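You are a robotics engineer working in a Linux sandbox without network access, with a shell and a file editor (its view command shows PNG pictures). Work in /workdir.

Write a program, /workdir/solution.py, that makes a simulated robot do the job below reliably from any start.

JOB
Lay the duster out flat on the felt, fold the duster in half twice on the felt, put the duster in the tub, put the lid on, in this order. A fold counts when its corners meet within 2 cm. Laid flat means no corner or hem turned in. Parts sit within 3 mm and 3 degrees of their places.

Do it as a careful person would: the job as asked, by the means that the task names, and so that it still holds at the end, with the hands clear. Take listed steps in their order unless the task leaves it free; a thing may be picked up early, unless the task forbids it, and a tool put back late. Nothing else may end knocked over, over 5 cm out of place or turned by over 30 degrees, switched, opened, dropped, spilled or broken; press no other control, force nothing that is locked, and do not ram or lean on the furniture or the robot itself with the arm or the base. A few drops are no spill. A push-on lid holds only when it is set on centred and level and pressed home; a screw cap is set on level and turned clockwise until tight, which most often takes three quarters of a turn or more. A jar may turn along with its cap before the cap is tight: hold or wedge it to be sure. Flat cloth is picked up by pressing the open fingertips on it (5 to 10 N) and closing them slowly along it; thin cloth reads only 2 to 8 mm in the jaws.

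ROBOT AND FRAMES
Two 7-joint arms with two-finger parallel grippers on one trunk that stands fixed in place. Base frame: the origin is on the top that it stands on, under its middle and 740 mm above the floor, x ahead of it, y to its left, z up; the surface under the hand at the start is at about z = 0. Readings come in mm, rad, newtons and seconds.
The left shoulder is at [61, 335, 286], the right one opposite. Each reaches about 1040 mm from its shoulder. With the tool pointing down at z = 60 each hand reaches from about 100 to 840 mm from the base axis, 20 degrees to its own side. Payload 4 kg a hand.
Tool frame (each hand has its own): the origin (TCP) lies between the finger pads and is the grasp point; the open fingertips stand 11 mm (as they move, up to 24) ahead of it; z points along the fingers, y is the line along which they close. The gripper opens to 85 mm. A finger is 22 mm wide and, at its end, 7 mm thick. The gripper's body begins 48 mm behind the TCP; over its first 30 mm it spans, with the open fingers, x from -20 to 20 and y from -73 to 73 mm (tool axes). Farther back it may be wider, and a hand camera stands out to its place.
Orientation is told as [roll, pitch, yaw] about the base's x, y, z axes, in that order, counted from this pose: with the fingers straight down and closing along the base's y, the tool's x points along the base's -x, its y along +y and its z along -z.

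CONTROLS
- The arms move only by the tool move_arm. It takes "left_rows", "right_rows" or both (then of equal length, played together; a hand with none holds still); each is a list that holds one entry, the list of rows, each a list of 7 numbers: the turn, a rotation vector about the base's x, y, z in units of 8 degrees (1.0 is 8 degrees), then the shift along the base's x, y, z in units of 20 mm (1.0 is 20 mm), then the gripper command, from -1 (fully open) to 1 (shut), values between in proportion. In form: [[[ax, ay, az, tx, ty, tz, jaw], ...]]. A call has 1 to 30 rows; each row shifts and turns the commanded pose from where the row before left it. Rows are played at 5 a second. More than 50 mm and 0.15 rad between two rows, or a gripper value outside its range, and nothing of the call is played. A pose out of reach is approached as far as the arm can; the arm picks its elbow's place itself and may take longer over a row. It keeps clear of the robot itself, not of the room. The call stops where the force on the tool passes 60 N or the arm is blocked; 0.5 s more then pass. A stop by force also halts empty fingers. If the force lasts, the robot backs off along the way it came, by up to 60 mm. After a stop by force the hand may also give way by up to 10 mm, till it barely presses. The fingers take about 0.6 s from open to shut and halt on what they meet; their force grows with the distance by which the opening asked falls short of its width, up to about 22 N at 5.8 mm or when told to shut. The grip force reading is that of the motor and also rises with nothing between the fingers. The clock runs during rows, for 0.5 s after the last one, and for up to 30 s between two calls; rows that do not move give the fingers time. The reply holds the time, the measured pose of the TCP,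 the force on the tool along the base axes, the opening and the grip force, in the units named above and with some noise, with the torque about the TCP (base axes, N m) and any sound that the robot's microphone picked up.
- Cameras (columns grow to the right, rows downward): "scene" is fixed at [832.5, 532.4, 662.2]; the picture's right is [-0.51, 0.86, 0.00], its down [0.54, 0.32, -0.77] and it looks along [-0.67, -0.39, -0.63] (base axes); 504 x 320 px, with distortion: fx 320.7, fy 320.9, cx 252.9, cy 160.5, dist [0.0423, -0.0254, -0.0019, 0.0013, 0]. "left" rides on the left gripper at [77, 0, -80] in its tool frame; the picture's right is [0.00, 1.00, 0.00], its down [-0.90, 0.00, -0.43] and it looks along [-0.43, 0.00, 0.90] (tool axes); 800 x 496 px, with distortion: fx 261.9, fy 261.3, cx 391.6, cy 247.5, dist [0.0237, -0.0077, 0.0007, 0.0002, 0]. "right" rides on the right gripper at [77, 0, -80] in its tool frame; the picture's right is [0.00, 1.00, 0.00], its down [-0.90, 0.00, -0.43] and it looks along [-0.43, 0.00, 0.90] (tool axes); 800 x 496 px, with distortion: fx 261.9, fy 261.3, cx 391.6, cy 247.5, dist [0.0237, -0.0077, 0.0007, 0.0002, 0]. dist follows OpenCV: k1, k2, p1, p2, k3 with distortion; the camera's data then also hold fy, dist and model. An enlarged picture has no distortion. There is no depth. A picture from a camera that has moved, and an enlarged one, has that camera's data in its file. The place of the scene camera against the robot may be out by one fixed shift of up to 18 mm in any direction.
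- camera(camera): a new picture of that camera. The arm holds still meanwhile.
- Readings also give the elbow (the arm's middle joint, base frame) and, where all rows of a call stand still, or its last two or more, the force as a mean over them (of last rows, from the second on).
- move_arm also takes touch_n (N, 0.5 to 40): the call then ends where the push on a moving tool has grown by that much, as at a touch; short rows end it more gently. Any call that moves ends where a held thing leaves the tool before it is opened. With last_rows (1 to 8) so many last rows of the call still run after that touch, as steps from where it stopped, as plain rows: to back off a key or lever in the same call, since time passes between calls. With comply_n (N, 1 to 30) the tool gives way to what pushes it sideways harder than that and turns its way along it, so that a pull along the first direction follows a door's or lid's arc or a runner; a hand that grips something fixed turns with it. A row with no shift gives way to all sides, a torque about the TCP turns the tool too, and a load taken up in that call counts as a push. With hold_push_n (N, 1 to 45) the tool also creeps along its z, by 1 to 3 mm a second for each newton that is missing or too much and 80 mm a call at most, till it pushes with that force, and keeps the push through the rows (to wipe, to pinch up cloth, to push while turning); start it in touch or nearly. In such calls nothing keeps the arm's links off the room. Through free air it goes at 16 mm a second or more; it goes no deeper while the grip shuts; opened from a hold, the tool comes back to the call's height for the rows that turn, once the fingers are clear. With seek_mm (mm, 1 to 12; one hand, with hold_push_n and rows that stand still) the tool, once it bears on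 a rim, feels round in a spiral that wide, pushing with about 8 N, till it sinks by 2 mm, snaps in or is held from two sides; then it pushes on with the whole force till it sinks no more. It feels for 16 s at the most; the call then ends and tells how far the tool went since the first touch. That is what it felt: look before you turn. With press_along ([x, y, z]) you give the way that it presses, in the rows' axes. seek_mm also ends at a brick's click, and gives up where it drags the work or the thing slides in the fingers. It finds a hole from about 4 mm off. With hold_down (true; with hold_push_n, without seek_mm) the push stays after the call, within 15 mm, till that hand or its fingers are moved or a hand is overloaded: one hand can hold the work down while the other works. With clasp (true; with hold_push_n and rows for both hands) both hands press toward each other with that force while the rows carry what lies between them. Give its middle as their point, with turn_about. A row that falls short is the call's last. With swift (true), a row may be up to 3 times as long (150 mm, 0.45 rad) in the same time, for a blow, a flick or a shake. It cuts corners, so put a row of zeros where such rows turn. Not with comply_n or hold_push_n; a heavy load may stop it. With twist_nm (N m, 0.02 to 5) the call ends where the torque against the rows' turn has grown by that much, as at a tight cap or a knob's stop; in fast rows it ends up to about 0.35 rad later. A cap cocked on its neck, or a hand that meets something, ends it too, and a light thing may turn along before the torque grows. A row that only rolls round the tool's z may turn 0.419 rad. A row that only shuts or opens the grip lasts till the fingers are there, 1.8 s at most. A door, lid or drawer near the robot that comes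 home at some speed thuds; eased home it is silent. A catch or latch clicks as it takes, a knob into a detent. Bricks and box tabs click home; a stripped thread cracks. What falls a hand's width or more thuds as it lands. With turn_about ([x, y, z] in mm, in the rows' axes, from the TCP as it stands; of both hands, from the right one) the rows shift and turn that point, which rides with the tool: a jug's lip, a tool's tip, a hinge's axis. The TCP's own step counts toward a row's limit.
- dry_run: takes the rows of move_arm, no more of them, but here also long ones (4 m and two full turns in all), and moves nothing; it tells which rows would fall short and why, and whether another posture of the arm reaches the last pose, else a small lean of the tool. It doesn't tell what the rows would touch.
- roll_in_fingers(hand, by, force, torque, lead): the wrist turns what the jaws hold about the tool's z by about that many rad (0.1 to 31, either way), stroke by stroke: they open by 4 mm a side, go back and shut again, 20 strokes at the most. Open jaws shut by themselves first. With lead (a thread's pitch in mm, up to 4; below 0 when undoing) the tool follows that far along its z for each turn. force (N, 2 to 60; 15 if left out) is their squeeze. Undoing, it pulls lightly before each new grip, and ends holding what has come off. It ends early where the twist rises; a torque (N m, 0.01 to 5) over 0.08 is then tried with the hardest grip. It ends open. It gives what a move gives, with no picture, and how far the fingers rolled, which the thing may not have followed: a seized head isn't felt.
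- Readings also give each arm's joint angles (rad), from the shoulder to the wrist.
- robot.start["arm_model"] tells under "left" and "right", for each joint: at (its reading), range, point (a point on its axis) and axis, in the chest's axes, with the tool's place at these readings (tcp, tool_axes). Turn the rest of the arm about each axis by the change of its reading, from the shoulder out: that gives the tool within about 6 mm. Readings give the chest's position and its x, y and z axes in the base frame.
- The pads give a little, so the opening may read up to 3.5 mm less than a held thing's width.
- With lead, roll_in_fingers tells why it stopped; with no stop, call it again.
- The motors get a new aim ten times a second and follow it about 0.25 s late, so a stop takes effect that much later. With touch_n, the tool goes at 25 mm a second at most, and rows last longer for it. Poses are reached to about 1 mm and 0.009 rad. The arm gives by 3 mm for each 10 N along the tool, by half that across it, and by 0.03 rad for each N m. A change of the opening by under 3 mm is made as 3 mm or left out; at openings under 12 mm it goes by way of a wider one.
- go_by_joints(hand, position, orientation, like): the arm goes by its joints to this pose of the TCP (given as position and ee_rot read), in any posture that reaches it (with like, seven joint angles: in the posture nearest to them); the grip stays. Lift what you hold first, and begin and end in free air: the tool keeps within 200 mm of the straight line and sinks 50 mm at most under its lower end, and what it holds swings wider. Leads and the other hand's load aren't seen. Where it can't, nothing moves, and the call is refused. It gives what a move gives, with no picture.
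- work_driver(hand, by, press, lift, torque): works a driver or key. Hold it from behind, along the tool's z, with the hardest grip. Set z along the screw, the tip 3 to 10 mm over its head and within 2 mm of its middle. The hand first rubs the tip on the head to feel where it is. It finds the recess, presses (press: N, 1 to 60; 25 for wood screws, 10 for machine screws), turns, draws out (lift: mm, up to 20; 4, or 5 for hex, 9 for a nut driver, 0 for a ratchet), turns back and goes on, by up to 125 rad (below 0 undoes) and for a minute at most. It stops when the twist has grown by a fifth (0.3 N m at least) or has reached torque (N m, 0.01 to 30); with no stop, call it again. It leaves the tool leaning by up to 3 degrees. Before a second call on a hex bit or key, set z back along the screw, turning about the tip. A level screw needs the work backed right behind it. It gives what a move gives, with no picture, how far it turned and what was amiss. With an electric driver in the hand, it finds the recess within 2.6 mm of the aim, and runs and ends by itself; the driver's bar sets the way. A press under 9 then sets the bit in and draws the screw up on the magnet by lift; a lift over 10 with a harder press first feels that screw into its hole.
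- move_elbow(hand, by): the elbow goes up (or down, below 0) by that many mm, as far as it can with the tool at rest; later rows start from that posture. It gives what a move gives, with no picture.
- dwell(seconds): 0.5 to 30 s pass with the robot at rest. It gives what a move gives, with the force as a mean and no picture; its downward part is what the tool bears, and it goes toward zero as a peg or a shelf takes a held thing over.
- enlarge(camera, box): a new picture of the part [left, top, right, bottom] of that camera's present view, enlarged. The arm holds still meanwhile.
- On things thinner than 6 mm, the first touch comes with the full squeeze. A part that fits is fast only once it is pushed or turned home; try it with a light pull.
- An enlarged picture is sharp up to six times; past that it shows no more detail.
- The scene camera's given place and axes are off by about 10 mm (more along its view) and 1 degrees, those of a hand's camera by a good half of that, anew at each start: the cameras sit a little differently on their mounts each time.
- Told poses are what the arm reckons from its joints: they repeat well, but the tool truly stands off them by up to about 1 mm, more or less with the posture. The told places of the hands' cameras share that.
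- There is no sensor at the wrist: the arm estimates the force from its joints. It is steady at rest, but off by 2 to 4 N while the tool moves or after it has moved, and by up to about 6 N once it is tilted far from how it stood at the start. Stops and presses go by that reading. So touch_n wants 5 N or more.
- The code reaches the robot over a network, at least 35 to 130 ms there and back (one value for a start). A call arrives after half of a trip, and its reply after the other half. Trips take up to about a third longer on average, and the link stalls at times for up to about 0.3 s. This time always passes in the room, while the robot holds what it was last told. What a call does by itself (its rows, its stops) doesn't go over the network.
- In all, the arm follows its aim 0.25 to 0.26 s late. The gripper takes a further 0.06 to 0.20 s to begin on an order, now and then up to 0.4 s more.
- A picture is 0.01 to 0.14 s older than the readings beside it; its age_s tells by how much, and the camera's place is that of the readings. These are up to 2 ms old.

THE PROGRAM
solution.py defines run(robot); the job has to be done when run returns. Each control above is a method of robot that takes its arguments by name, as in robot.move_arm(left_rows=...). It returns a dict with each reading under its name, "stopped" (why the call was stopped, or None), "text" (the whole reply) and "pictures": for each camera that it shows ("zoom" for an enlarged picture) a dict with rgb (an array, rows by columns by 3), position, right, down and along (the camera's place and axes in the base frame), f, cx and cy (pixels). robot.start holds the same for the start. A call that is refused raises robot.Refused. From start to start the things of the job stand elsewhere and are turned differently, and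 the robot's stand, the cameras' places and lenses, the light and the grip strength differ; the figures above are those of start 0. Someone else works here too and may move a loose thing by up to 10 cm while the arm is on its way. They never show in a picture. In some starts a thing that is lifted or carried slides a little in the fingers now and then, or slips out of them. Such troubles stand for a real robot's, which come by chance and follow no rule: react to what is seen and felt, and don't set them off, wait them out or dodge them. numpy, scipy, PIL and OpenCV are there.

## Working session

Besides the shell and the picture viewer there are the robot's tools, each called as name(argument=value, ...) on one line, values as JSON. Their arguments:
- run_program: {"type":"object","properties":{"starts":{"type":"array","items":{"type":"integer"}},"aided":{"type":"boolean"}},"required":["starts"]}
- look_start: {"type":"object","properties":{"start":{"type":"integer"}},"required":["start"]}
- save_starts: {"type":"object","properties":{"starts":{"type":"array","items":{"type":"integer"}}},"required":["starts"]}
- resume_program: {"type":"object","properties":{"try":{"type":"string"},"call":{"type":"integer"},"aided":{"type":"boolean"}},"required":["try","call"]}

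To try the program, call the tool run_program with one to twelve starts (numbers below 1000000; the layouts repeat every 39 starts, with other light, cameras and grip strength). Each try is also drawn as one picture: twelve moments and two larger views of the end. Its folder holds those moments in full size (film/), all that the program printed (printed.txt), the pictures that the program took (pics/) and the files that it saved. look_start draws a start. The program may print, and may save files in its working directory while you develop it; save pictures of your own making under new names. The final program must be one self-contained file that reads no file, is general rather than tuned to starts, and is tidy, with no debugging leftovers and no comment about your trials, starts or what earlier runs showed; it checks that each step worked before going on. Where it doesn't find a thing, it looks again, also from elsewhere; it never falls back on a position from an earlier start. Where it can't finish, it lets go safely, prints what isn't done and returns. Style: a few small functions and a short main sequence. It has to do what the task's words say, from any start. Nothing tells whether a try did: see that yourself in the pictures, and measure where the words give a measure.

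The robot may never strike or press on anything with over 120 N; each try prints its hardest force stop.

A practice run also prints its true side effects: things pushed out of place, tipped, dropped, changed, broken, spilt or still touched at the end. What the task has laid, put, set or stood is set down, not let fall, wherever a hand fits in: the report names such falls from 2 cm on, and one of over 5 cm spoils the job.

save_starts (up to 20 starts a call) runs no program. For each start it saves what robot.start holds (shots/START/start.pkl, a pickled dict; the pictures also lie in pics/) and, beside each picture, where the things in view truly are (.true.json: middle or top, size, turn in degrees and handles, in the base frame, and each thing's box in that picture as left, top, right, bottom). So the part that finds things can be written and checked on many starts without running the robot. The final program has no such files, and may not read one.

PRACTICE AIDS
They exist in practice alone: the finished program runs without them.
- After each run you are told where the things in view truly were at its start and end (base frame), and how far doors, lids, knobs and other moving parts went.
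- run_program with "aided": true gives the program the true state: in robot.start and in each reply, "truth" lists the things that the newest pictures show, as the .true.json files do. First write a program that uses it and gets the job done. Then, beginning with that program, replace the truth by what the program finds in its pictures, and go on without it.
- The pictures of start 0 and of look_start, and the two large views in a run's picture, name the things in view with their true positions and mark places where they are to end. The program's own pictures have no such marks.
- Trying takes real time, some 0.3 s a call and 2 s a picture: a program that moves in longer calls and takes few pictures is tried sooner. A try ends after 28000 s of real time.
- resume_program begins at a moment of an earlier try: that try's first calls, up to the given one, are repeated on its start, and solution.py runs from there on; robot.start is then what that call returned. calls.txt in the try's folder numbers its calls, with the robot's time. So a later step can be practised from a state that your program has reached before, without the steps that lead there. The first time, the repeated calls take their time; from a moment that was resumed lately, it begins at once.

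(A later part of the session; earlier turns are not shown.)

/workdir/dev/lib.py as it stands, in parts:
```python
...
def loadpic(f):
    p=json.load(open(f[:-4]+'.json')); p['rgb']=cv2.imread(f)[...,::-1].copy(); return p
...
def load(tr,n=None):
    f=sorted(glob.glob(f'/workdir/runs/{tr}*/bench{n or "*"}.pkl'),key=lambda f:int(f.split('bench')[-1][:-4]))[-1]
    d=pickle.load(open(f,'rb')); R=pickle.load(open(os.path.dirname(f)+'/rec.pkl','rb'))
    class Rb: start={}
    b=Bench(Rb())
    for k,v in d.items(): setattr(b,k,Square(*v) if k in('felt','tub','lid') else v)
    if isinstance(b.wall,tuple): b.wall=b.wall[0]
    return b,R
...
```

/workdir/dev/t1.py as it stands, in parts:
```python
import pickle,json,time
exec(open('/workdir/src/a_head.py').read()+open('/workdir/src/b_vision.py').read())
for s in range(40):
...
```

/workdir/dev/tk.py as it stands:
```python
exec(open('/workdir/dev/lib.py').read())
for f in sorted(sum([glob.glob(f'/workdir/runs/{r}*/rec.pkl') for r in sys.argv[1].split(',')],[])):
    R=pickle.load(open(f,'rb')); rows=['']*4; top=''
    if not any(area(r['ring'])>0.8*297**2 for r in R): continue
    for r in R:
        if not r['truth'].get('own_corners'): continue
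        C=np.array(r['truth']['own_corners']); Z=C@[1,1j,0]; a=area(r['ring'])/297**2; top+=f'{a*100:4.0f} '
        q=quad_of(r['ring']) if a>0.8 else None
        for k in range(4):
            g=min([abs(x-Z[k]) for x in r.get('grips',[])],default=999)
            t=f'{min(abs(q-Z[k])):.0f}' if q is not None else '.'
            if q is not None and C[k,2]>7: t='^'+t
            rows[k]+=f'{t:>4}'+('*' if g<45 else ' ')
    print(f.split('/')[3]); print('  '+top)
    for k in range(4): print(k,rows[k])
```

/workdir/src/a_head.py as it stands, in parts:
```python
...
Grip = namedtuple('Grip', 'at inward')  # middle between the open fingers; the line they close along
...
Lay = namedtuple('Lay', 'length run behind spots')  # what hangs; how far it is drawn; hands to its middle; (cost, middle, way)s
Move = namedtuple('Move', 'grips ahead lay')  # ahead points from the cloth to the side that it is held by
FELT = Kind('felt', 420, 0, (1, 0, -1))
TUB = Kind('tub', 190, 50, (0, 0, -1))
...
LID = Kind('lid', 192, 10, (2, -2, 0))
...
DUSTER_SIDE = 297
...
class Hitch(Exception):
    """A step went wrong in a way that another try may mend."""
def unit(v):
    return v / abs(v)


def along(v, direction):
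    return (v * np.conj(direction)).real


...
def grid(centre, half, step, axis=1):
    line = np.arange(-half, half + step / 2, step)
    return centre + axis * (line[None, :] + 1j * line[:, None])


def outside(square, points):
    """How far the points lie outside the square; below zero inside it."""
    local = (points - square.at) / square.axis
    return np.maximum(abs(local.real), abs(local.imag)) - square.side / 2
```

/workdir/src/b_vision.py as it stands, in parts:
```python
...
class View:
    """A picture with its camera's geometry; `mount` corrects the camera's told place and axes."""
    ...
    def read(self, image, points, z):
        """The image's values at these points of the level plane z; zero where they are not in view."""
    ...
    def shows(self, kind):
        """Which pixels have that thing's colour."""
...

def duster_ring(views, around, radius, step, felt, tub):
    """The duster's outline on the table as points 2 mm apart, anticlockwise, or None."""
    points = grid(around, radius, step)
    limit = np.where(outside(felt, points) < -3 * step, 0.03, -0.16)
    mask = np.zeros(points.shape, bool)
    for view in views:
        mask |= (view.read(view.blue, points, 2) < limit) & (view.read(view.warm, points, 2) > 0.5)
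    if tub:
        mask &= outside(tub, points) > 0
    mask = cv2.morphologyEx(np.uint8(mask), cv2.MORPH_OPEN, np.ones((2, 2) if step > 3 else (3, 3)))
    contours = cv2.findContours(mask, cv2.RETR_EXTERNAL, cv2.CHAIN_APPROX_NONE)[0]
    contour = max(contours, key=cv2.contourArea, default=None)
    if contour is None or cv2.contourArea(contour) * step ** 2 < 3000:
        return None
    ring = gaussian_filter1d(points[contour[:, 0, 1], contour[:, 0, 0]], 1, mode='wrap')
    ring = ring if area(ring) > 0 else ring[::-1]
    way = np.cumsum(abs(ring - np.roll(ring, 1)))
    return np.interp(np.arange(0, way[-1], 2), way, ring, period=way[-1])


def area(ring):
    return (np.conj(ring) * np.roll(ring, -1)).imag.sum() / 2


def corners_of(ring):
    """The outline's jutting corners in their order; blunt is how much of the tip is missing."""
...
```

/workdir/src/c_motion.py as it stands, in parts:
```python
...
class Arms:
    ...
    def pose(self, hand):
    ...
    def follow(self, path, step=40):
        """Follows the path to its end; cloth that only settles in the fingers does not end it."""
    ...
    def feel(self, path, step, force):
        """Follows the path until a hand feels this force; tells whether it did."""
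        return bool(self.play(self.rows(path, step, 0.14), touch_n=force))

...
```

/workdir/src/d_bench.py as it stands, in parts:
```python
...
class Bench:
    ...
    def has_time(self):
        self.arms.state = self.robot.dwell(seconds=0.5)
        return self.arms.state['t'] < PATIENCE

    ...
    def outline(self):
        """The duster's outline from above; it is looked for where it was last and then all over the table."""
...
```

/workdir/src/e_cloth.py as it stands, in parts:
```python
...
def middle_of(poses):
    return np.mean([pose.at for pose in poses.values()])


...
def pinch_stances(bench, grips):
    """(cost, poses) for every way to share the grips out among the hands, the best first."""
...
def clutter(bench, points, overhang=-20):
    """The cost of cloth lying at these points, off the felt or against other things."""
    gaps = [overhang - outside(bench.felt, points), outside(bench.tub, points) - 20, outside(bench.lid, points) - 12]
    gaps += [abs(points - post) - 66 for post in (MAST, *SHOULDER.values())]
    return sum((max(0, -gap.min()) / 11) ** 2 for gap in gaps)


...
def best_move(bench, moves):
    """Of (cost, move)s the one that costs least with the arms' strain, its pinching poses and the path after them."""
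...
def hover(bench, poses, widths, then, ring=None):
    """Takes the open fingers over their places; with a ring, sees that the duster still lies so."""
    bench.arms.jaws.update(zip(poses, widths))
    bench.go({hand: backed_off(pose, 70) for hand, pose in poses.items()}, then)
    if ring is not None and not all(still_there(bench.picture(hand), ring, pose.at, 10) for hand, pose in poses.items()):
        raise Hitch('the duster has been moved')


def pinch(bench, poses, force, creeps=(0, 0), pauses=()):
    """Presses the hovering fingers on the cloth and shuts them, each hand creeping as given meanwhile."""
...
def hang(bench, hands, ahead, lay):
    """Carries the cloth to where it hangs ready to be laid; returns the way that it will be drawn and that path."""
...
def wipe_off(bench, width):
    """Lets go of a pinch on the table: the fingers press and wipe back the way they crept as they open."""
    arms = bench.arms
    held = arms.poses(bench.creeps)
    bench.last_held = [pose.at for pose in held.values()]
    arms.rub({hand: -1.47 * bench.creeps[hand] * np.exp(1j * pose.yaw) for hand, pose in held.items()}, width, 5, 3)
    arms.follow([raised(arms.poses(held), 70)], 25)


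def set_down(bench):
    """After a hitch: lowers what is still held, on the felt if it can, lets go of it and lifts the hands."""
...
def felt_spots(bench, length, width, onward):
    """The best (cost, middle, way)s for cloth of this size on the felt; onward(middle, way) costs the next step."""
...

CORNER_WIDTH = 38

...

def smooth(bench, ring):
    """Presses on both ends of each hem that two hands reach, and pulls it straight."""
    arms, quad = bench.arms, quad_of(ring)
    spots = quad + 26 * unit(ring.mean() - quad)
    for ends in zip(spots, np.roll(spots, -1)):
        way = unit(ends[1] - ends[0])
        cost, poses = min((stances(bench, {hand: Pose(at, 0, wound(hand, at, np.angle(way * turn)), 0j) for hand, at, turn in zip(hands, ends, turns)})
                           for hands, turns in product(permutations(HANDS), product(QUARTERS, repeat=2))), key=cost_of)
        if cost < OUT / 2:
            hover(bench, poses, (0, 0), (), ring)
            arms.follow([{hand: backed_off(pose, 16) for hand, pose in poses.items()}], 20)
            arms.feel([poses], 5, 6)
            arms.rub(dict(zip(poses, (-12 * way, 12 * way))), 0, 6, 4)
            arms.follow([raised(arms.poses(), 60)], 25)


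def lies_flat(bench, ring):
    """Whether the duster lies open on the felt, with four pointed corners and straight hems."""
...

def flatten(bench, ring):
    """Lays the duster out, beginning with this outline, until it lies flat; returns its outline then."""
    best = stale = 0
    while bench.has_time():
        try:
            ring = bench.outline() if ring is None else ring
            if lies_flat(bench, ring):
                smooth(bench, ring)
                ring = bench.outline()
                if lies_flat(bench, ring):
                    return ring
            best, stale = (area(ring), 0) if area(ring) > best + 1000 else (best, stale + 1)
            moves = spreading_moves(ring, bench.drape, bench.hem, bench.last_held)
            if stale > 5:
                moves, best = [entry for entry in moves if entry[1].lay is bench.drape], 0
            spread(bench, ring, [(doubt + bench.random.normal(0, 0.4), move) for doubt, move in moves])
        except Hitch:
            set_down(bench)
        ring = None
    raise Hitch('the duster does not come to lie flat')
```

View /workdir/view/m.png

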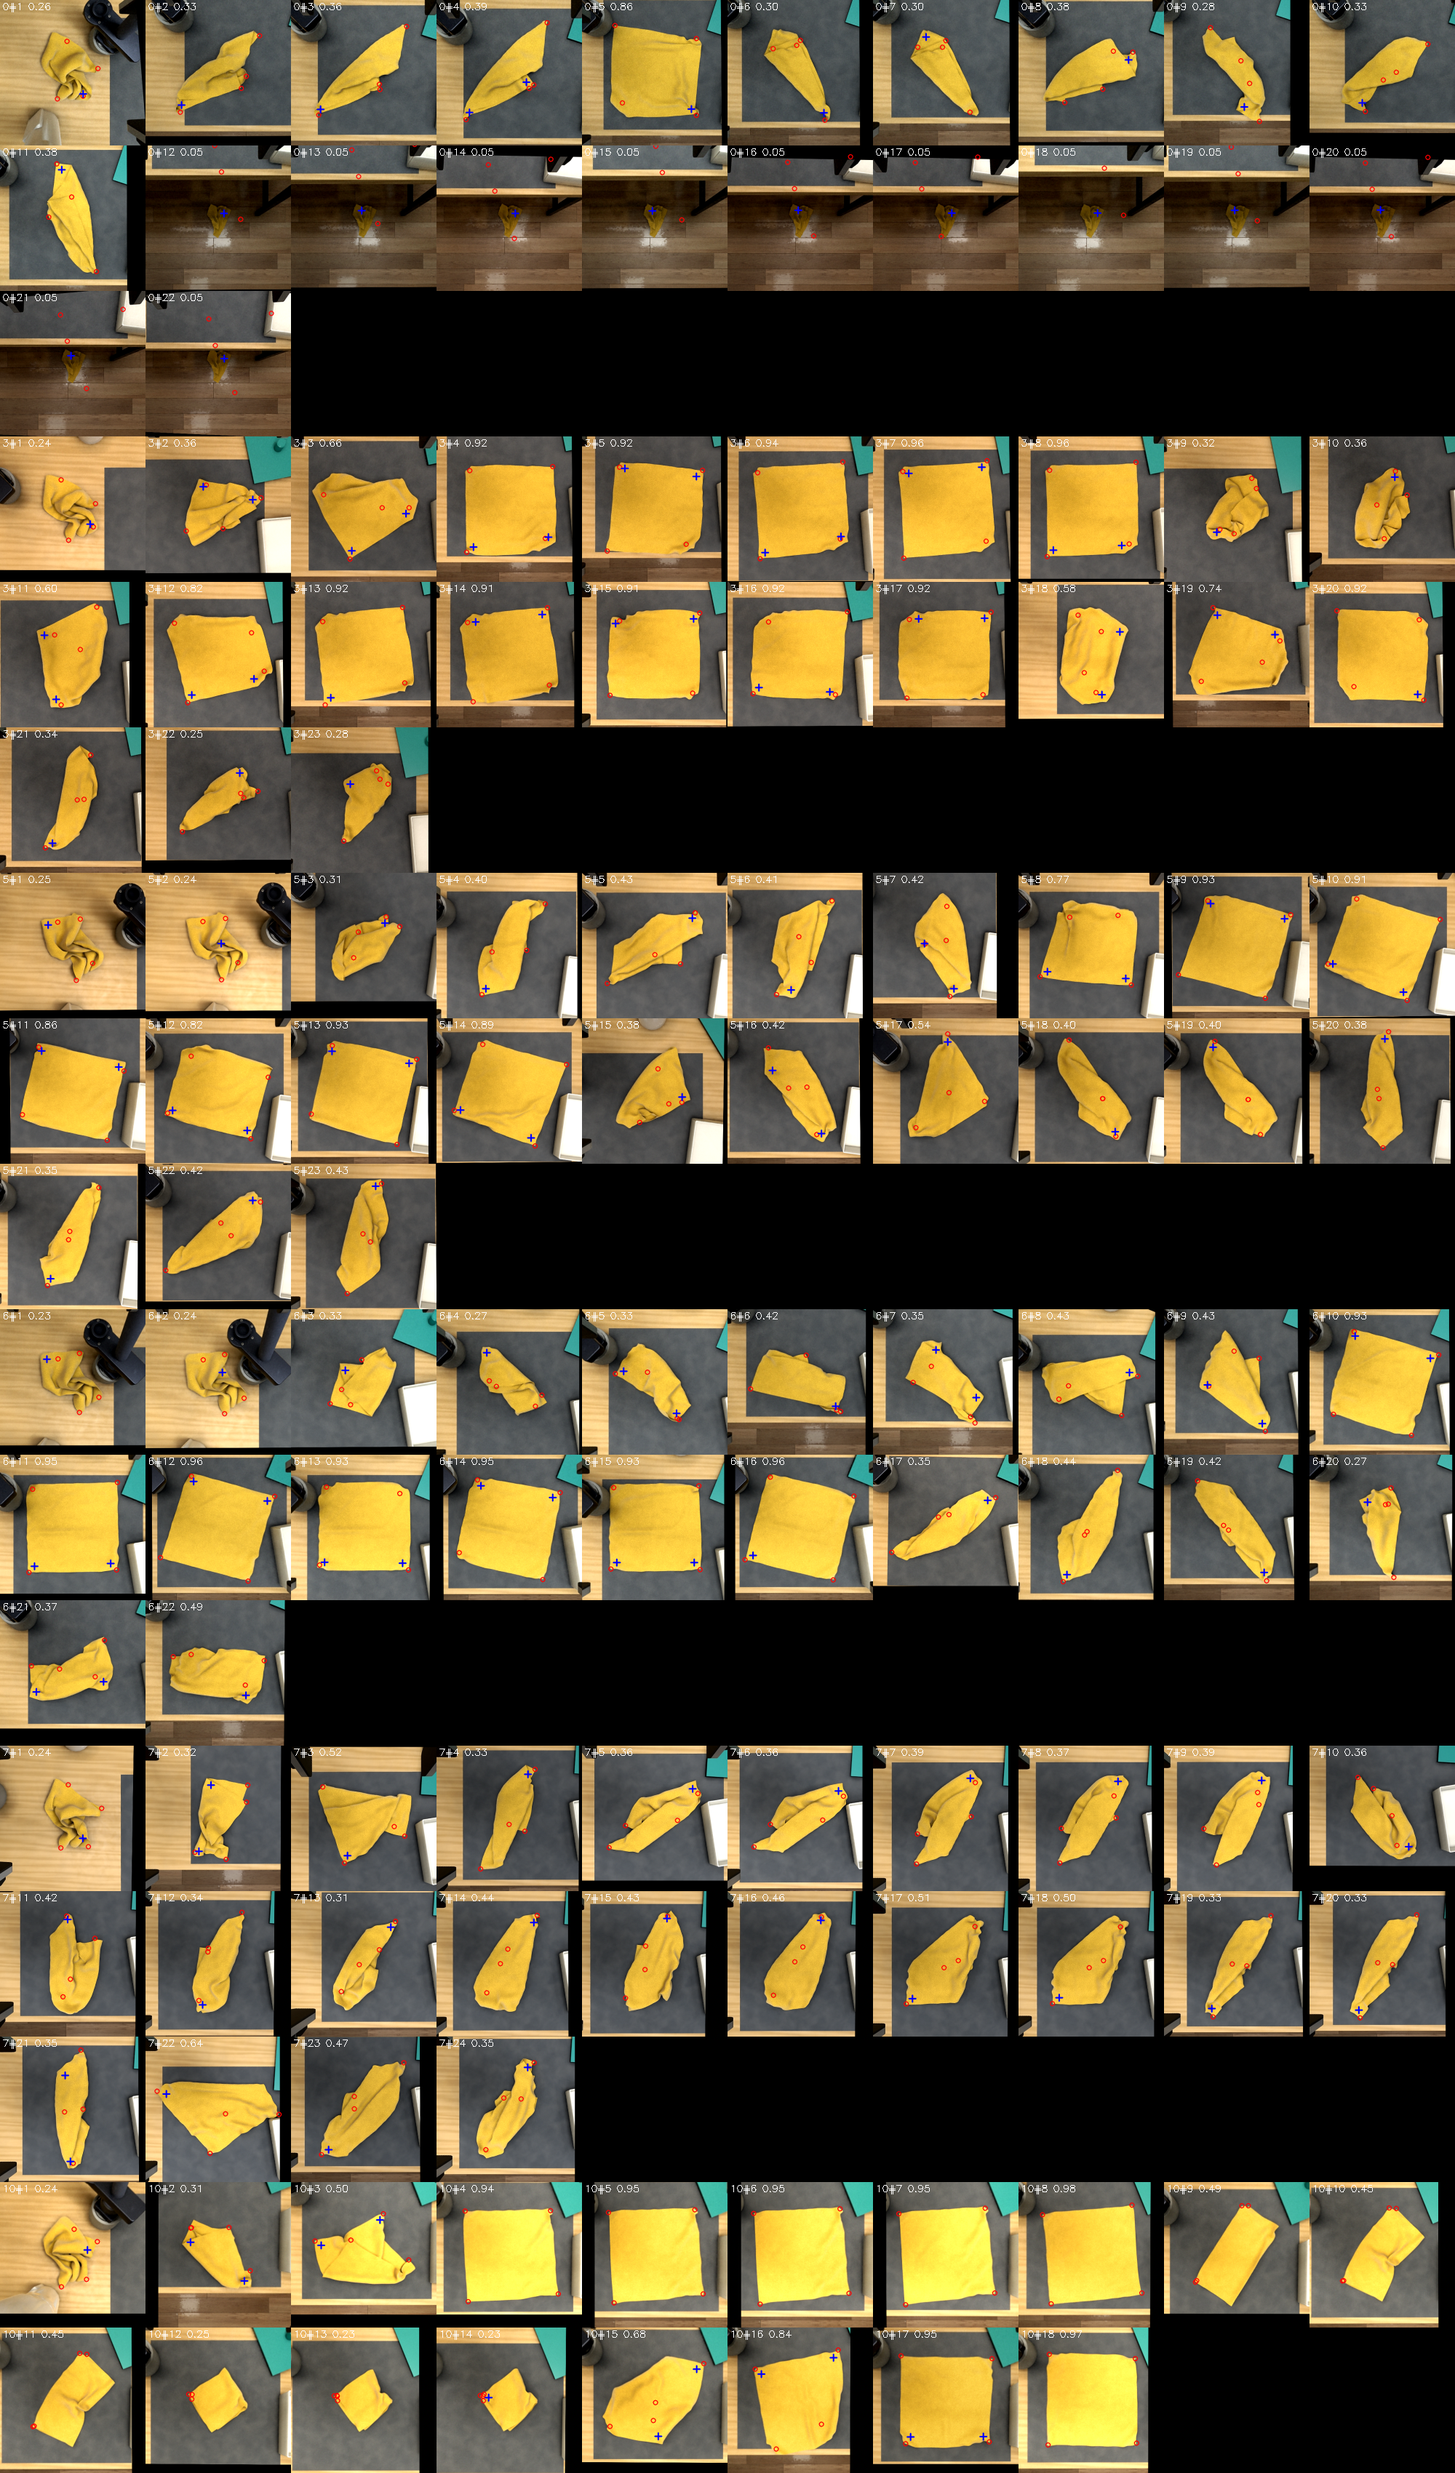

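```bash
cd /workdir; python dev/tk.py 080; cat dev/crn2.py; cat dev/lib.py; cat dev/res.sh; cat dev/resume.py; cat dev/y3.py; ls runs | tail -70 | tr '\n' ' '
```

```text
080_start0
    26   33   36   39   86   30   30   38   28   33   38    5    5    5    5    5    5    5    5    5    5    5 
0    .*   .*   .*   .*  ^7*   .*   .    .*   .    .*   .    .    .    .    .    .    .    .    .    .    .    . 
1    .    .    .    .*  61    .    .    .    .    .    .    .    .    .    .    .    .    .    .    .    .    . 
2    .    .    .    .   11    .    .*   .    .    .    .*   .    .    .    .    .    .    .    .    .    .    . 
3    .    .    .    .*  19    .    .    .    .    .    .    .    .    .    .    .    .    .    .    .    .    . 
080_start10
    24   31   50   94   95   95   95   98   49   45   45   25   23   23   68   84   95   97 
0    .    .    .*   5    8    7    7    6    .    .    .    .    .    .*   .   10*   3    4 
1    .    .    .*   9    6    7    6    7    .    .    .    .    .    .*   .   39   27*  14 
2    .    .    .    5    5    5    4    6    .    .    .    .    .    .*   .   71    7* ^11 
3    .*   .*   .    4    4    3    2   11    .    .    .    .    .    .*   .*  23*   7    9 
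080_start3
    24   36   66   92   92   94   96   96   32   36   60   82   92   91   91   92   92   58   74   92   34   25   28 
0    .*   .*   .    4    4*   5    7*   8    .    .    .    2*   3*  16   14   14*  26    .    .*   6    .    .    . 
1    .    .    .*  55*  54   42*  43   41*   .    .    .*  45  ^32  ^33* ^34* ^52  ^41*   .    .* ^38    .    .    . 
2    .    .    .*  16*   3    3*   1    2*   .*   .    .*  50    4    4*  21*   8    9*   .    .    6*   .*   .    . 
3    .    .*   .   24   25*  21   19*  21    .    .*   .   52*  43   41   29   25*  24    .*   .   66    .    .    . 
080_start5
    25   24   31   40   43   41   42   77   93   91   86   82   93   89   38   42   54   40   40   38   35   42   43 
0    .    .    .    .*   .    .    .*   .*   3   18*  22   18*  20    7*   .    .    .*   .    .*   .*   .    .*   .*
1    .    .    .    .    .    .    .    .*  11   12*   5    4*   5    7*   .    .    .    .    .    .    .    .    . 
2    .*   .    .*   .    .*   .    .    .   ^8*   1   27*  39    5*   1    .*   .*   .    .*   .    .    .*   .    . 
3    .    .    .    .    .    .    .*   .   29*  25  ^16*  56   25*  23    .    .    .    .    .    .    .    .    . 
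080_start6
    23   24   33   27   33   42   35   43   43   93   95   96   93   95   93   96   35   44   42   27   37   49 
0    .    .    .    .    .*   .    .    .    .*  26    4*   2   19*  29   10*   1*   .    .*   .*   .    .    . 
1    .    .    .    .    .    .    .    .    .  ^15* ^27  ^18* ^27  ^20* ^17  ^16    .    .    .    .    .*   .*
2    .*   .    .    .    .*   .*   .    .    .    6*   1    1*  49    7*   6    7    .*   .    .    .    .    . 
3    .    .    .    .    .*   .*   .    .*   .*  10    8*   6    7*   8    8*   8    .    .    .    .    .    . 
# crn2.py RUN start:first-last : enlarged corners of nearly flat looks
exec(open('/workdir/dev/lib.py').read())
run=sys.argv[1]; rows=[]; S=int(os.environ.get('S',200))
for s in sys.argv[2].split(','):
    s,_,sel=s.partition(':'); d=glob.glob(f'/workdir/runs/{run}_*start{s}')[0]
    R=pickle.load(open(d+'/rec.pkl','rb')); a,_,b=sel.partition('-')
    for i in range(int(a)-1,min(len(R),int(b or a))):
        r=R[i]; C=np.array(r['truth']['own_corners']); Z=C[:,0]+1j*C[:,1]; q=quad_of(r['ring']); ims=[]
        px=lambda p:((p-r['P0'])/r['ax']).conjugate()
        for k in range(4):
            c=q[np.argmin(abs(q-Z[k]))]; u=unit(r['ring'].mean()-c)*np.exp(-1j*np.pi/4)
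            P=px(grid(c+u*(40+40j),55,110/(S-1),u)[::-1]); im=cv2.remap(r['img'],np.float32(P.real),np.float32(P.imag),cv2.INTER_CUBIC)[...,::-1].astype(float)
            g=im[...,2]; m=np.median(g[g>150]) if (g>150).any() else 200; im=np.uint8(np.clip((g-m)*3+170,0,255))[...,None].repeat(3,2); im[g<110]=(60,30,30); im=np.ascontiguousarray(im)
            t=(Z[k]-c)/u; cv2.circle(im,(int((t.real+15)*S/110),int(S-(t.imag+15)*S/110)),4,(0,0,255),1)
            held=any(abs(g-c)<70 for g in r.get('grips',[]))
            cv2.putText(im,f"{s}#{i+1}.{k} z{C[k,2]:.0f} {'GRIP' if held else ''}",(3,13),0,0.45,(0,255,0),1); ims.append(im)
        rows.append(np.hstack(ims))
n=int(os.environ.get('C',2))
while len(rows)%n: rows.append(rows[0]*0)
h=len(rows)//n
cv2.imwrite('/workdir/view/m.png',np.hstack([np.vstack(rows[k*h:k*h+h]) for k in range(n)]))
import pickle,json,time,glob,os,sys
exec(''.join(open(f).read() for f in sorted(glob.glob('/workdir/src/[a-f]_*.py'))))
def loadpic(f):
    p=json.load(open(f[:-4]+'.json')); p['rgb']=cv2.imread(f)[...,::-1].copy(); return p
def sq(q): return None if not q else f'({q.at.real:.1f},{q.at.imag:.1f} {np.degrees(np.angle(q.axis)):.1f} {q.side:.1f})'
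def load(tr,n=None):
    f=sorted(glob.glob(f'/workdir/runs/{tr}*/bench{n or "*"}.pkl'),key=lambda f:int(f.split('bench')[-1][:-4]))[-1]
    d=pickle.load(open(f,'rb')); R=pickle.load(open(os.path.dirname(f)+'/rec.pkl','rb'))
    class Rb: start={}
    b=Bench(Rb())
    for k,v in d.items(): setattr(b,k,Square(*v) if k in('felt','tub','lid') else v)
    if isinstance(b.wall,tuple): b.wall=b.wall[0]
    return b,R
def fmt(p): return f'({p.at.real:.0f},{p.at.imag:.0f},{p.z:.0f} y{np.degrees(p.yaw):.0f} l{np.degrees(abs(p.lean)):.0f})'
def fmts(P): return ' '.join(h[0]+fmt(p) for h,p in P.items())
#!/bin/bash
# res.sh TRY N file : build a program that resumes with the bench saved at call N
cd /workdir; python -c "print('SAVED=',open('runs/$1/bench$2.pkl','rb').read())" > /tmp/res_tail.py; cat dev/resume.py dev/common.py $3 >> /tmp/res_tail.py; dev/build.sh /tmp/res_tail.py
def restore(spy,b,tr,n):
    """bench as saved at an earlier look"""
    d=pickle.loads(SAVED)
    for k,v in d.items(): setattr(b,k,Square(*v) if k in('felt','tub','lid') else v)
    if isinstance(b.wall,tuple): b.wall=b.wall[0]
    b.arms.state=spy.dwell(seconds=0.5)
    for h in HANDS: b.arms.jaws[h]=round(b.arms.state[h+'_opening']) if b.arms.state[h+'_opening']>12 else 0
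def close(b,k,t,way=None,lean=0):
    at=tc(b)[k]@[1,1j,0]; v=b.look_down(at,60); b.robot.camera(camera='scene'); at=tc(b)[k]@[1,1j,0]
    h=min(HANDS,key=lambda h:abs(b.arms.pose(h).at-at)); v=b.picture(h); r=v.rays(np.array([at]),2)[0]; p=v.picture; u,w=p['cx']+p['f']*r[0]/r[2],p['cy']+p['f']*r[1]/r[2]; s=p['f']*55/r[2]
    own(b,h,f'{t}{k}',[int(max(0,u-s)),int(max(0,w-s*.75)),int(min(800,u+s)),int(min(496,w+s*.75))])
def test(spy,b):
    restore(spy,b,0,0); A=b.arms; ring=b.outline(); plan_lays(b); Z=tc(b)@[1,1j,0]; m=ring.mean(); O=22-28j
    q=quad_of(ring); a,c=[q[np.argmin(abs(q-Z[k]))] for k in (0,3)]; e=unit(c-a); ahead=1j*e*np.sign(along(a-m,1j*e))
    grips=[Grip(a+e*45-ahead*30,-ahead),Grip(c-e*45-ahead*30,-ahead)]
    cost,P=pinch_stances(b,grips)[0]; log(fmts(P),cost); hover(b,P,[46,46],()); pinch(b,P,7); H=A.poses(); mid=middle_of(H)
    A.follow([carried(H,mid,0,100),carried(H,m,0,300),carried(H,m+ahead*70,0,320)],25); b.robot.camera(camera='scene'); log(tc(b).tolist(),out=True)
    for k in (1,3): C=tc(b)[k]; snap(b,f'hang{k}',C[0]+1j*C[1]+O,170,C[2])
    A.follow([carried(H,m-ahead*s,0,z) for s,z in ((-70,265),(-10,235),(70,135),(160,30),(175,12))],25); A.set_jaws(HANDS,30); A.follow([raised(A.poses(),80)])
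    ring=b.outline(); log(tc(b).tolist(),spy.n,out=True)
    for k in (1,3): close(b,k,'flipped')
028_start2 029_start2 030_start2 031_start2 032_start2 033_start2 034_start2 035_start2 036_start2 037_start2 038_start2 039_start2 040_start2 041_start2 042_start2 043_start2 044_start2 045_start2 046_start2 047_start9 048_start2 049_start2 050_start2 051_start2 052_start2 053_start2 054_start9 055_start9 056_start9 057_start2 058_start2 059_start2 060_start2 061_start2 062_start2 063_start2 064_start2 065_start2 066_start2 067_start2 068_start2 069_start2 070_start2 071_start2 072_start2 073_start2 074_start2 075_start2 076_start2 077_start2 078_start2 079_start2 080_start0 080_start10 080_start3 080_start5 080_start6 080_start7 081_start3 082_start3 083_start3 084_start3 085_start3 086_start3 087_start3 088_start3 089_start3 090_start3 091_start6 092_start6 
```

```bash
cd /workdir; cp -r src src_080; grep -a 'move doubt' runs/080_start7/log.txt | cut -c1-200 | head -12; grep -a 'move doubt' runs/080_start6/log.txt | cut -c1-200 | head -8; cat dev/mock.py; cat dev/common.py
```

```text
[48]   move doubt 6.5 l(308,112,0 y-160 l0) -> l(563,158,2 y-165 l0) 0.1s
[121]   move doubt 4.6 l(412,277,0 y-102 l0) r(536,97,0 y-177 l0) -> l(520,474,2 y-183 l0) r(361,324,2 y-258 l14) 0.8s
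[216]   move doubt 6.4 l(529,242,0 y-154 l0) -> l(563,158,2 y-165 l0) 1.7s
[271]   move doubt 6.1 l(454,440,0 y-190 l0) -> l(563,482,2 y-195 l0) 1.0s
[328]   move doubt 5.8 l(562,494,0 y-153 l14) -> l(476,482,2 y-165 l0) 0.2s
[360]   move doubt 6.2 l(571,489,0 y-159 l21) -> l(476,482,2 y-165 l0) 0.4s
[413]   move doubt 6.2 l(466,489,0 y-144 l0) -> l(476,482,2 y-165 l0) 0.6s
[460]   move doubt 6.2 l(481,490,0 y-176 l0) -> l(476,482,2 y-165 l0) 0.5s
[513]   move doubt 7.3 l(487,498,0 y-202 l0) -> l(682,277,2 y-285 l0) 0.3s
[578]   move doubt 7.2 l(685,289,0 y-75 l0) -> l(638,201,2 y-135 l0) 0.1s
[637]   move doubt 7.4 l(434,379,0 y-145 l0) -> l(476,482,2 y-165 l0) 0.2s
[689]   move doubt 6.0 l(591,209,0 y-171 l0) -> l(563,158,2 y-165 l0) 0.7s
[62]   move doubt 6.9 r(-160,-118,0 y-83 l0) -> r(91,79,2 y-104 l0) 0.4s
[73]   move doubt 7.0 l(-65,-67,0 y-260 l14) -> l(295,200,2 y-194 l7) 0.3s
[133]   move doubt 6.3 r(220,84,0 y-98 l0) -> r(91,79,2 y-104 l0) 0.2s
[194]   move doubt 6.6 r(82,84,0 y-96 l0) -> r(91,79,2 y-104 l0) 0.2s
[255]   move doubt 3.4 r(90,2,0 y-205 l14) l(315,26,0 y-131 l0) -> r(211,-96,2 y-182 l7) l(409,12,2 y-109 l0) 0.2s
[338]   move doubt 5.3 r(442,-2,0 y-101 l0) -> r(416,-5,2 y-104 l0) 0.2s
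[402]   move doubt 4.5 l(414,30,0 y-216 l0) r(212,45,0 y-170 l0) -> l(242,190,2 y-165 l21) r(105,42,2 y-119 l7) 0.6s
[475]   move doubt 6.3 r(272,200,0 y-68 l0) -> r(416,-5,2 y-104 l0) 0.2s
# kinematic stand-in robot with a painted table, to catch plain errors
import pickle,json,sys,numpy as np,cv2
from scipy.spatial.transform import Rotation as R
class Mock:
    class Refused(Exception): pass
    def __init__(s,n):
        s.start=pickle.load(open(f'/workdir/shots/{n}/start.pkl','rb')); s.st=dict(s.start); s.T={t['name']:t for t in json.load(open(f'/workdir/shots/{n}/pics/000_scene.true.json'))['things']}
        c=complex(*s.T['duster']['centre'][:2]); s.cloth=c+np.array([90,40+70j,-90+30j,-60-60j,30-70j]); s.lays=0; s.T={k:dict(v) for k,v in s.T.items()}
    def paint(s,p):
        H,W=p['rgb'].shape[:2]; v,u=np.mgrid[:H,:W]; d=((u-p['cx'])/p['f'])[...,None]*p['right']+((v-p['cy'])/p['f'])[...,None]*p['down']+p['along']
        def at(z): t=(z-p['position'][2])/np.minimum(d[...,2],-1e-3); return p['position'][0]+t*d[...,0]+1j*(p['position'][1]+t*d[...,1])
        def loc(n,z): t=s.T[n]; return (at(z)-complex(*t.get('top',t.get('centre'))[:2]))*np.exp(-1j*np.radians(t['yaw']))
        box=lambda q,h:(abs(q.real)<h)&(abs(q.imag)<h)
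        im=np.zeros((H,W,3),np.uint8)+np.uint8([70,50,40]); q=loc('felt',0); im[(q.imag>-225)&(q.imag<540)&(abs(q.real)<800)]=200,165,113; im[box(q,210)]=98,99,100
        a=at(2); m=np.ones((H,W),bool)
        for i in range(len(s.cloth)): m&=((a-s.cloth[i-1])/(s.cloth[i]-s.cloth[i-1])).imag>0
        im[m]=200,165,80; im[box(loc('tub lid',s.T['tub lid'].get('z',10)),96)]=50,150,140
        if 'z' not in s.T['tub lid']: im[box(loc('tub',50),95)]=225,225,222
        p=dict(p,rgb=cv2.GaussianBlur(im,(0,0),0.8)); p.pop('dist',None); return p
    def cam(s,c):
        p=dict(s.start['pictures'][c])
        if c!='scene':
            M=R.from_euler('xyz',s.st[c+'_ee_rot']).as_matrix()@np.diag([-1,1,-1])
            p.update(position=s.st[c+'_position']+M@[77,0,-80],right=M@[0,1,0],down=M@[-.9023,0,-.431],along=M@[-.431,0,.9023])
        return p
    def camera(s,camera): return {'pictures':{camera:s.paint(s.cam(camera))}}
    def enlarge(s,camera,box):
        p=s.cam(camera); k=800/(box[2]-box[0]); p.update(f=p['f']*k,fy=p['f']*k,cx=(p['cx']-box[0])*k,cy=(p['cy']-box[1])*k); return {'pictures':{'zoom':s.paint(p)}}
    def dry_run(s,**k): return {}
    def move_elbow(s,**k): return s.st
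    def dwell(s,**k): return s.st
    def move_arm(s,**k):
        s.st=st=dict(s.st); stop='touch_n' in k and len(k)==3 and st['left_position'][2]>200
        for h,sh,sg in (('left',61+335j,-1),('right',61-335j,1)):
            for r in k.get(h+'_rows',[[]])[0][:2 if stop else 99]:
                assert len(r)==7 and np.linalg.norm(r[3:6])*20<=50 and np.linalg.norm(r[:3])*np.radians(8)<=0.15 and abs(r[6])<=1,r
                st[h+'_position']=np.array(st[h+'_position'])+20*np.array(r[3:6]); rot=R.from_rotvec(np.radians(8)*np.array(r[:3]))*R.from_euler('xyz',st[h+'_ee_rot']); st[h+'_ee_rot']=rot.as_euler('xyz')
                was=st[h+'_opening']; st[h+'_opening']=max((1-r[6])*42.5,2.0)
                if was<3<st[h+'_opening'] and h==[x for x in ('left','right') if x+'_rows' in k][0]: s.lays+=1; s.laid()
            p=st[h+'_position']; b=np.angle(complex(*p[:2])-sh); j=list(st[h+'_joint angles']); j[6]=sg*np.angle(np.exp(1j*(st[h+'_ee_rot'][2]-b+np.pi))); st[h+'_joint angles']=j; st[h+'_elbow']=[sh.real,sh.imag,700]
        st['stopped']='touch' if stop else None; return st
    def laid(s):
        f=s.T['felt']; c=complex(*f['top'][:2]); a=np.exp(1j*np.radians(f['yaw'])); sqr=np.array([1+1j,-1+1j,-1-1j,1-1j])
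        shapes=[np.array([200,-20+90j,-200,-20-90j]),np.array([148+148j,-148+148j,-148-100j,-100-148j,148-148j]),148.5*sqr,148.5*sqr.real+74j*sqr.imag,74*sqr]
        s.cloth=c+a*(-40+shapes[min(s.lays-1,4)])
if __name__=='__main__':
    g={}; exec(compile(open('/workdir/solution.py').read(),'solution.py','exec'),g)
    import os; os.chdir('/tmp')
    for n in sys.argv[1:]: print('== start',n); g['run'](Mock(int(n)))
def meet(spy):
    d=spy.truth.get('duster')
    if d: C=np.array(d['own_corners']); return [round(np.linalg.norm(C[i]-C[j])) for i,j in ((0,1),(1,2),(2,3),(3,0),(0,2),(1,3))]
K=[0]
def snap(b,tag,at,size=330,z=20):
    p=b.robot.start.get('pictures',{}).get('scene') or SCENE.get('p') or SCENE.setdefault('p',b.robot.camera(camera='scene')['pictures']['scene'])
    d=xyz(at,z)-p['position']; r=d@p['along']; u=p['cx']+p['f']*(d@p['right'])/r; v=p['cy']+p['f']*(d@p['down'])/r; h=p['f']*size/r/2
    im=b.robot.enlarge(camera='scene',box=[int(max(0,u-h)),int(max(0,v-h*.66)),int(min(504,u+h)),int(min(320,v+h*.66))])['pictures']['zoom']['rgb']
    K[0]+=1; cv2.imwrite(f'x{K[0]:02d}_{tag}.png',np.asarray(im)[...,::-1])
SCENE={}
def rel(b,way,tag):
    """true corners in the frame of the way, from the hands' middle"""
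    d=b.robot.truth.get('duster'); C=np.array(d['own_corners']); P=(C[:,0]+1j*C[:,1]); m=P.mean(); Q=(P-m)/way
    log(tag,'along',np.round(Q.real).astype(int).tolist(),'across',np.round(Q.imag).astype(int).tolist(),'z',C[:,2].astype(int).tolist(),'max',max(meet(b.robot)),out=True)
def tc(b): return np.array(b.robot.truth['duster']['own_corners'])
def own(b,hand,tag,box=(330,215,450,325)):
    im=b.robot.enlarge(camera=hand,box=list(box))['pictures']['zoom']['rgb']; K[0]+=1
    im=np.clip(255*(np.asarray(im)/255.)**0.6,0,255).astype(np.uint8); cv2.imwrite(f'x{K[0]:02d}_{tag}.png',im[...,::-1])
def land(b,P,F=8):
    A=b.arms; A.follow([{h:backed_off(p,22) for h,p in P.items()}],20); A.feel([{h:backed_off(p,1) for h,p in P.items()}],5,F)
```

```bash
cd /workdir; python - <<'E'
import re
p='src/e_cloth.py'; s=open(p).read()
a=s.index('CORNER_WIDTH = 38'); b=s.index('def smooth(')
new='''CORNER_WIDTH = 40
RIDGE_TURNS = ((0, 0), (1.5, 0.7), (1.5, -0.7))  # (doubt, turn from a corner's middle line)s


def corner_grip(corner, turn=0):
    """The grip that raises a ridge running into the corner, so that its tip is not rolled up."""
    depth = np.clip(36 - corner.blunt - 12 * max(0, corner.angle - np.pi / 2), 26, 36)
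    return Grip(corner.at + corner.inward * depth, corner.inward * 1j * np.exp(1j * turn))


def plan_lays(bench):
    """Plans how the duster is laid on the felt, from a hem or from one corner, so that two hands reach it afterwards."""
    def two_hands(middle, outwards, size):
        return pinch_stances(bench, [Grip(middle + size * out, 1j * out) for out in outwards])[0][0] / 2

    def onward(middle, way):
        costs = (extra + two_hands(middle, hem * unit(1 + np.array([1j, -1j])), 172) for extra, hem in ((0, -way), (1, 1j * way), (1, -1j * way)))
        tail = next(costs)
        return tail if tail < 1.5 else min(tail, *costs)
    bench.middle = bench.felt.at
    bench.hem = Lay(268, 307, 118, felt_spots(bench, DUSTER_SIDE, DUSTER_SIDE, onward))
    bench.middle = middle = bench.hem.spots[0][1]
    kite = np.r_[np.linspace(-250, 200, 12), 100j, -100j]
    drapes = [(clutter(bench, middle + way * kite, 30) / 2 + min(two_hands(middle, (way, -way), 160), 6), middle, way)
              for way in bench.felt.axis * np.exp(2j * np.pi * np.arange(12) / 12)]
    bench.drape = Lay(380, 415, 165, sorted(drapes, key=cost_of))


def falseness(corner):
    """How little this looks like one of the duster's own corners, lying open."""
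    return min(max((corner.angle - np.pi / 2) / 0.25, (np.pi / 2 - corner.angle) / 0.8) + max(0, corner.blunt - 3) / 4, 4)


def spreading_moves(ring, drape, hem, last_held):
    """(doubt, move)s: two corners for two hands, best those of one hem; else any point of the outline for one hand."""
    corners, moves = corners_of(ring), []
    for a, b in permutations(corners, 2):
        length, ahead = abs(b.at - a.at), -1j * unit(b.at - a.at)
        beyond = along(ring - a.at, ahead)
        if length > 150 and beyond.max() < 25 - beyond.min():
            lesser, greater = sorted(map(falseness, (a, b)))
            doubt = lesser + greater / 2 + max(0, 285 - length) / 50 + 1.5 * (length > 325) + beyond.max() / 25
            doubt += sum(abs(corner.at - at) < 75 for corner in (a, b) for at in last_held) ** 2 * (len(last_held) - 1) * 0.6
            moves += [(doubt + one + other, Move([corner_grip(a, turn), corner_grip(b, other_turn)], ahead, hem))
                      for (one, turn), (other, other_turn) in product(RIDGE_TURNS, repeat=2)]
    for corner in corners:
        moves.append((11 + falseness(corner) - abs(corner.at - ring.mean()) / 150, Move([corner_grip(corner)], -corner.inward, drape)))
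    for point, inward in zip(ring[::25], 1j * unit(np.roll(ring, -8) - np.roll(ring, 8))[::25]):
        moves.append((15, Move([Grip(point + 24 * inward, inward)], -inward, drape)))
    return moves


def stretch(bench, sure):
    """Draws the hands apart until the cloth between them is taut: by a little where it is sure to be a whole hem."""
    arms = bench.arms

    def apart(by):
        held = arms.poses()
        return [{hand: pose._replace(at=pose.at + by / 2 * unit(pose.at - middle_of(held))) for hand, pose in held.items()}]

    def span():
        return abs(arms.pose('left').at - arms.pose('right').at)
    arms.follow(apart(np.clip(222 - span(), 3, 12) if sure else 4), 3)
    if not sure and arms.feel(apart(max(330 - span(), 10)), 2, 3.5):
        arms.follow(apart(-5))


def creeps_of(grips):
    """Shutting fingers take up cloth, so two hands have to near each other meanwhile."""
    middle = np.mean([grip.at for grip in grips])
    towards = [(middle - grip.at) / (abs(middle - grip.at) + 1) for grip in grips]
    return [way * abs(along(grip.inward, way)) * (CORNER_WIDTH / 2 - 1) for way, grip in zip(towards, grips)]


def spread(bench, ring, moves):
    """One round of lifting the duster and laying it down again."""
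    nearly_flat = area(ring) > 0.89 * DUSTER_SIDE ** 2
    move, poses, path = best_move(bench, moves)
    hands = list(poses)
    hover(bench, poses, [CORNER_WIDTH] * 2, path, ring if nearly_flat else None)
    pinch(bench, poses, 7, creeps_of(move.grips))
    way, path = hang(bench, hands, move.ahead, move.lay)
    if len(hands) == 2:
        stretch(bench, nearly_flat and abs(move.grips[0].at - move.grips[1].at) > 225)
        _, path = hang(bench, hands, way, move.lay)
    bench.arms.follow(path, 25)
    wipe_off(bench, CORNER_WIDTH + 6)


'''
s=s[:a]+new+s[b:]
s=s.replace("hover(bench, poses, (0, 0), (), ring)","hover(bench, poses, (0, 0), ())")
s=s.replace("-1.47 * bench.creeps","-1.4 * bench.creeps")
s=s.replace("""    gaps = [overhang - outside(bench.felt, points), outside(bench.tub, points) - 20, outside(bench.lid, points) - 12]
""","""    gaps = [overhang - outside(bench.felt, points), FELT.side / 2 + along(points - bench.felt.at, bench.wall),
            outside(bench.tub, points) - 20, outside(bench.lid, points) - 12]
""")
a=s.index('def flatten(')
s=s[:a]+'''def flatten(bench, ring):
    """Lays the duster out, beginning with this outline, until it lies flat; returns its outline then."""
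    while bench.has_time():
        try:
            ring = bench.outline() if ring is None else ring
            if lies_flat(bench, ring):
                smooth(bench, ring)
                ring = bench.outline()
                if lies_flat(bench, ring):
                    return ring
            moves = spreading_moves(ring, bench.drape, bench.hem, bench.last_held)
            spread(bench, ring, [(doubt + bench.random.normal(0, 0.2), move) for doubt, move in moves])
        except Hitch:
            set_down(bench)
        ring = None
    raise Hitch('the duster does not come to lie flat')
'''
open(p,'w').write(s)

p='src/b_vision.py'; s=open(p).read()
s=s.replace('''def duster_ring(''','''def strayed(view, kind, square):
    """Whether the view shows much of that thing beside the place where it should be."""
    points = grid(square.at, kind.side / 2 + 100, 5, square.axis)
    seen = view.read(view.shows(kind), points, 0) * view.read(view.shows(kind), points, kind.top)
    return seen[outside(square, points) > 12].sum() * 5 ** 2 > 2000


def duster_ring(''')
open(p,'w').write(s)
E
cat > /tmp/t.py <<'E'
exec(open('/workdir/dev/lib.py').read())
for s in (0,3,5,6,7,10):
    fs=sorted(glob.glob(f'/workdir/runs/080_start{s}/bench*.pkl'),key=lambda f:int(f.split('bench')[-1][:-4]))
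    b,R=load(f'080_start{s}',int(fs[0].split('bench')[-1][:-4])); out=[]
    for f in sorted(glob.glob(f'/workdir/runs/080_start{s}/pics/*zoom.png'))[2:]:
        p=loadpic(f); v=View(p); o=[]
        for kind,square in((TUB,b.tub),(LID,b.lid)):
            points = grid(square.at, kind.side / 2 + 100, 5, square.axis)
            seen = v.read(v.shows(kind), points, 0) * v.read(v.shows(kind), points, kind.top)
            o.append(int(seen[outside(square, points) > 12].sum() * 25/100))
        out.append(f'{o[0]}/{o[1]}')
    print(s,' '.join(out))
E
python /tmp/t.py; ls runs/080_start10/pics | head -20 | tr '\n' ' '; cat runs/080_start10/printed.txt | tail -5
```

```text
0 0/0 0/0 0/0 0/0 0/0 0/0 0/0 0/0 0/0 0/0 0/0 0/0 0/0 0/0 0/0 0/0 0/0 0/0 0/0 0/0 0/0 0/0 0/0 0/0 0/0 0/0 0/0 0/0 0/0 0/0 0/0 0/0 0/0 0/0 0/0 0/0 94/0 0/0 0/0 0/0 0/0 0/0 0/0
3 0/0 0/0 0/0 0/0 0/0 0/0 0/0 0/0 0/0 0/0 0/0 0/0 0/0 0/0 0/0 0/0 0/0 0/0 0/0 0/0 0/0 0/0 0/0 0/0 0/0 0/0 0/0
5 0/0 0/0 0/0 0/0 0/0 0/0 0/0 0/0 0/0 0/0 0/0 0/0 0/0 0/0 0/0 0/0 0/0 0/0 0/0 0/0 0/0 0/0 0/0 0/0
6 0/0 0/0 0/0 0/0 0/0 0/0 0/0 0/0 0/0 0/0 0/0 0/0 0/0 0/0 0/0 0/0 0/0 0/0 0/0 0/0 0/0 0/0 0/0 0/0 0/0 0/0
7 0/0 0/0 0/0 0/0 0/0 0/0 0/0 0/0 0/0 0/0 0/0 0/0 0/0 0/0 0/0 0/0 0/0 0/0 0/0 0/0 0/0 0/0 0/0 0/0 0/0 0/0
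10 0/0 0/0 0/0 0/1 0/1 0/8 0/0 0/0 0/0 0/0 0/10 0/0 0/0 0/11 0/1 0/17 0/0 0/17 0/16 0/0 0/8 0/0 0/8 0/0
000_left.json 000_left.png 000_right.json 000_right.png 000_scene.json 000_scene.png 001_scene.json 001_scene.png 002_left.json 002_left.png 003_right.json 003_right.png 007_left.json 007_left.png 010_left.json 010_left.png 014_left.json 014_left.png 017_zoom.json 017_zoom.png [826] HITCH 310 the pinch missed some layers
[836]   folded? 148 0 n320 len 146 wid 166 way 74 [8, 14, 20, 15, 9, 22]
[1121] HITCH 423 the duster has been moved
[1128] EXC SystemError('time limit') [('run', 1361), ('fold_and_stow', 1236), ('flatten', 946), ('outline', 1414), ('outline', 633), ('look_down', 1410), ('look_down', 616), ('view_from', 583), ('go', 554), ('travel', 533), ('follow', 409), ('play', 402), ('g', 1383)]
[1128] end t 801.3 calls 431 [(0.24), (0.31), (0.5), (0.94), (0.95), (0.95), (0.95), (0.98), (0.49), (0.45), (0.45), (0.25), (0.23), (0.23), (0.68), (0.84), (0.95), (0.97)]
```

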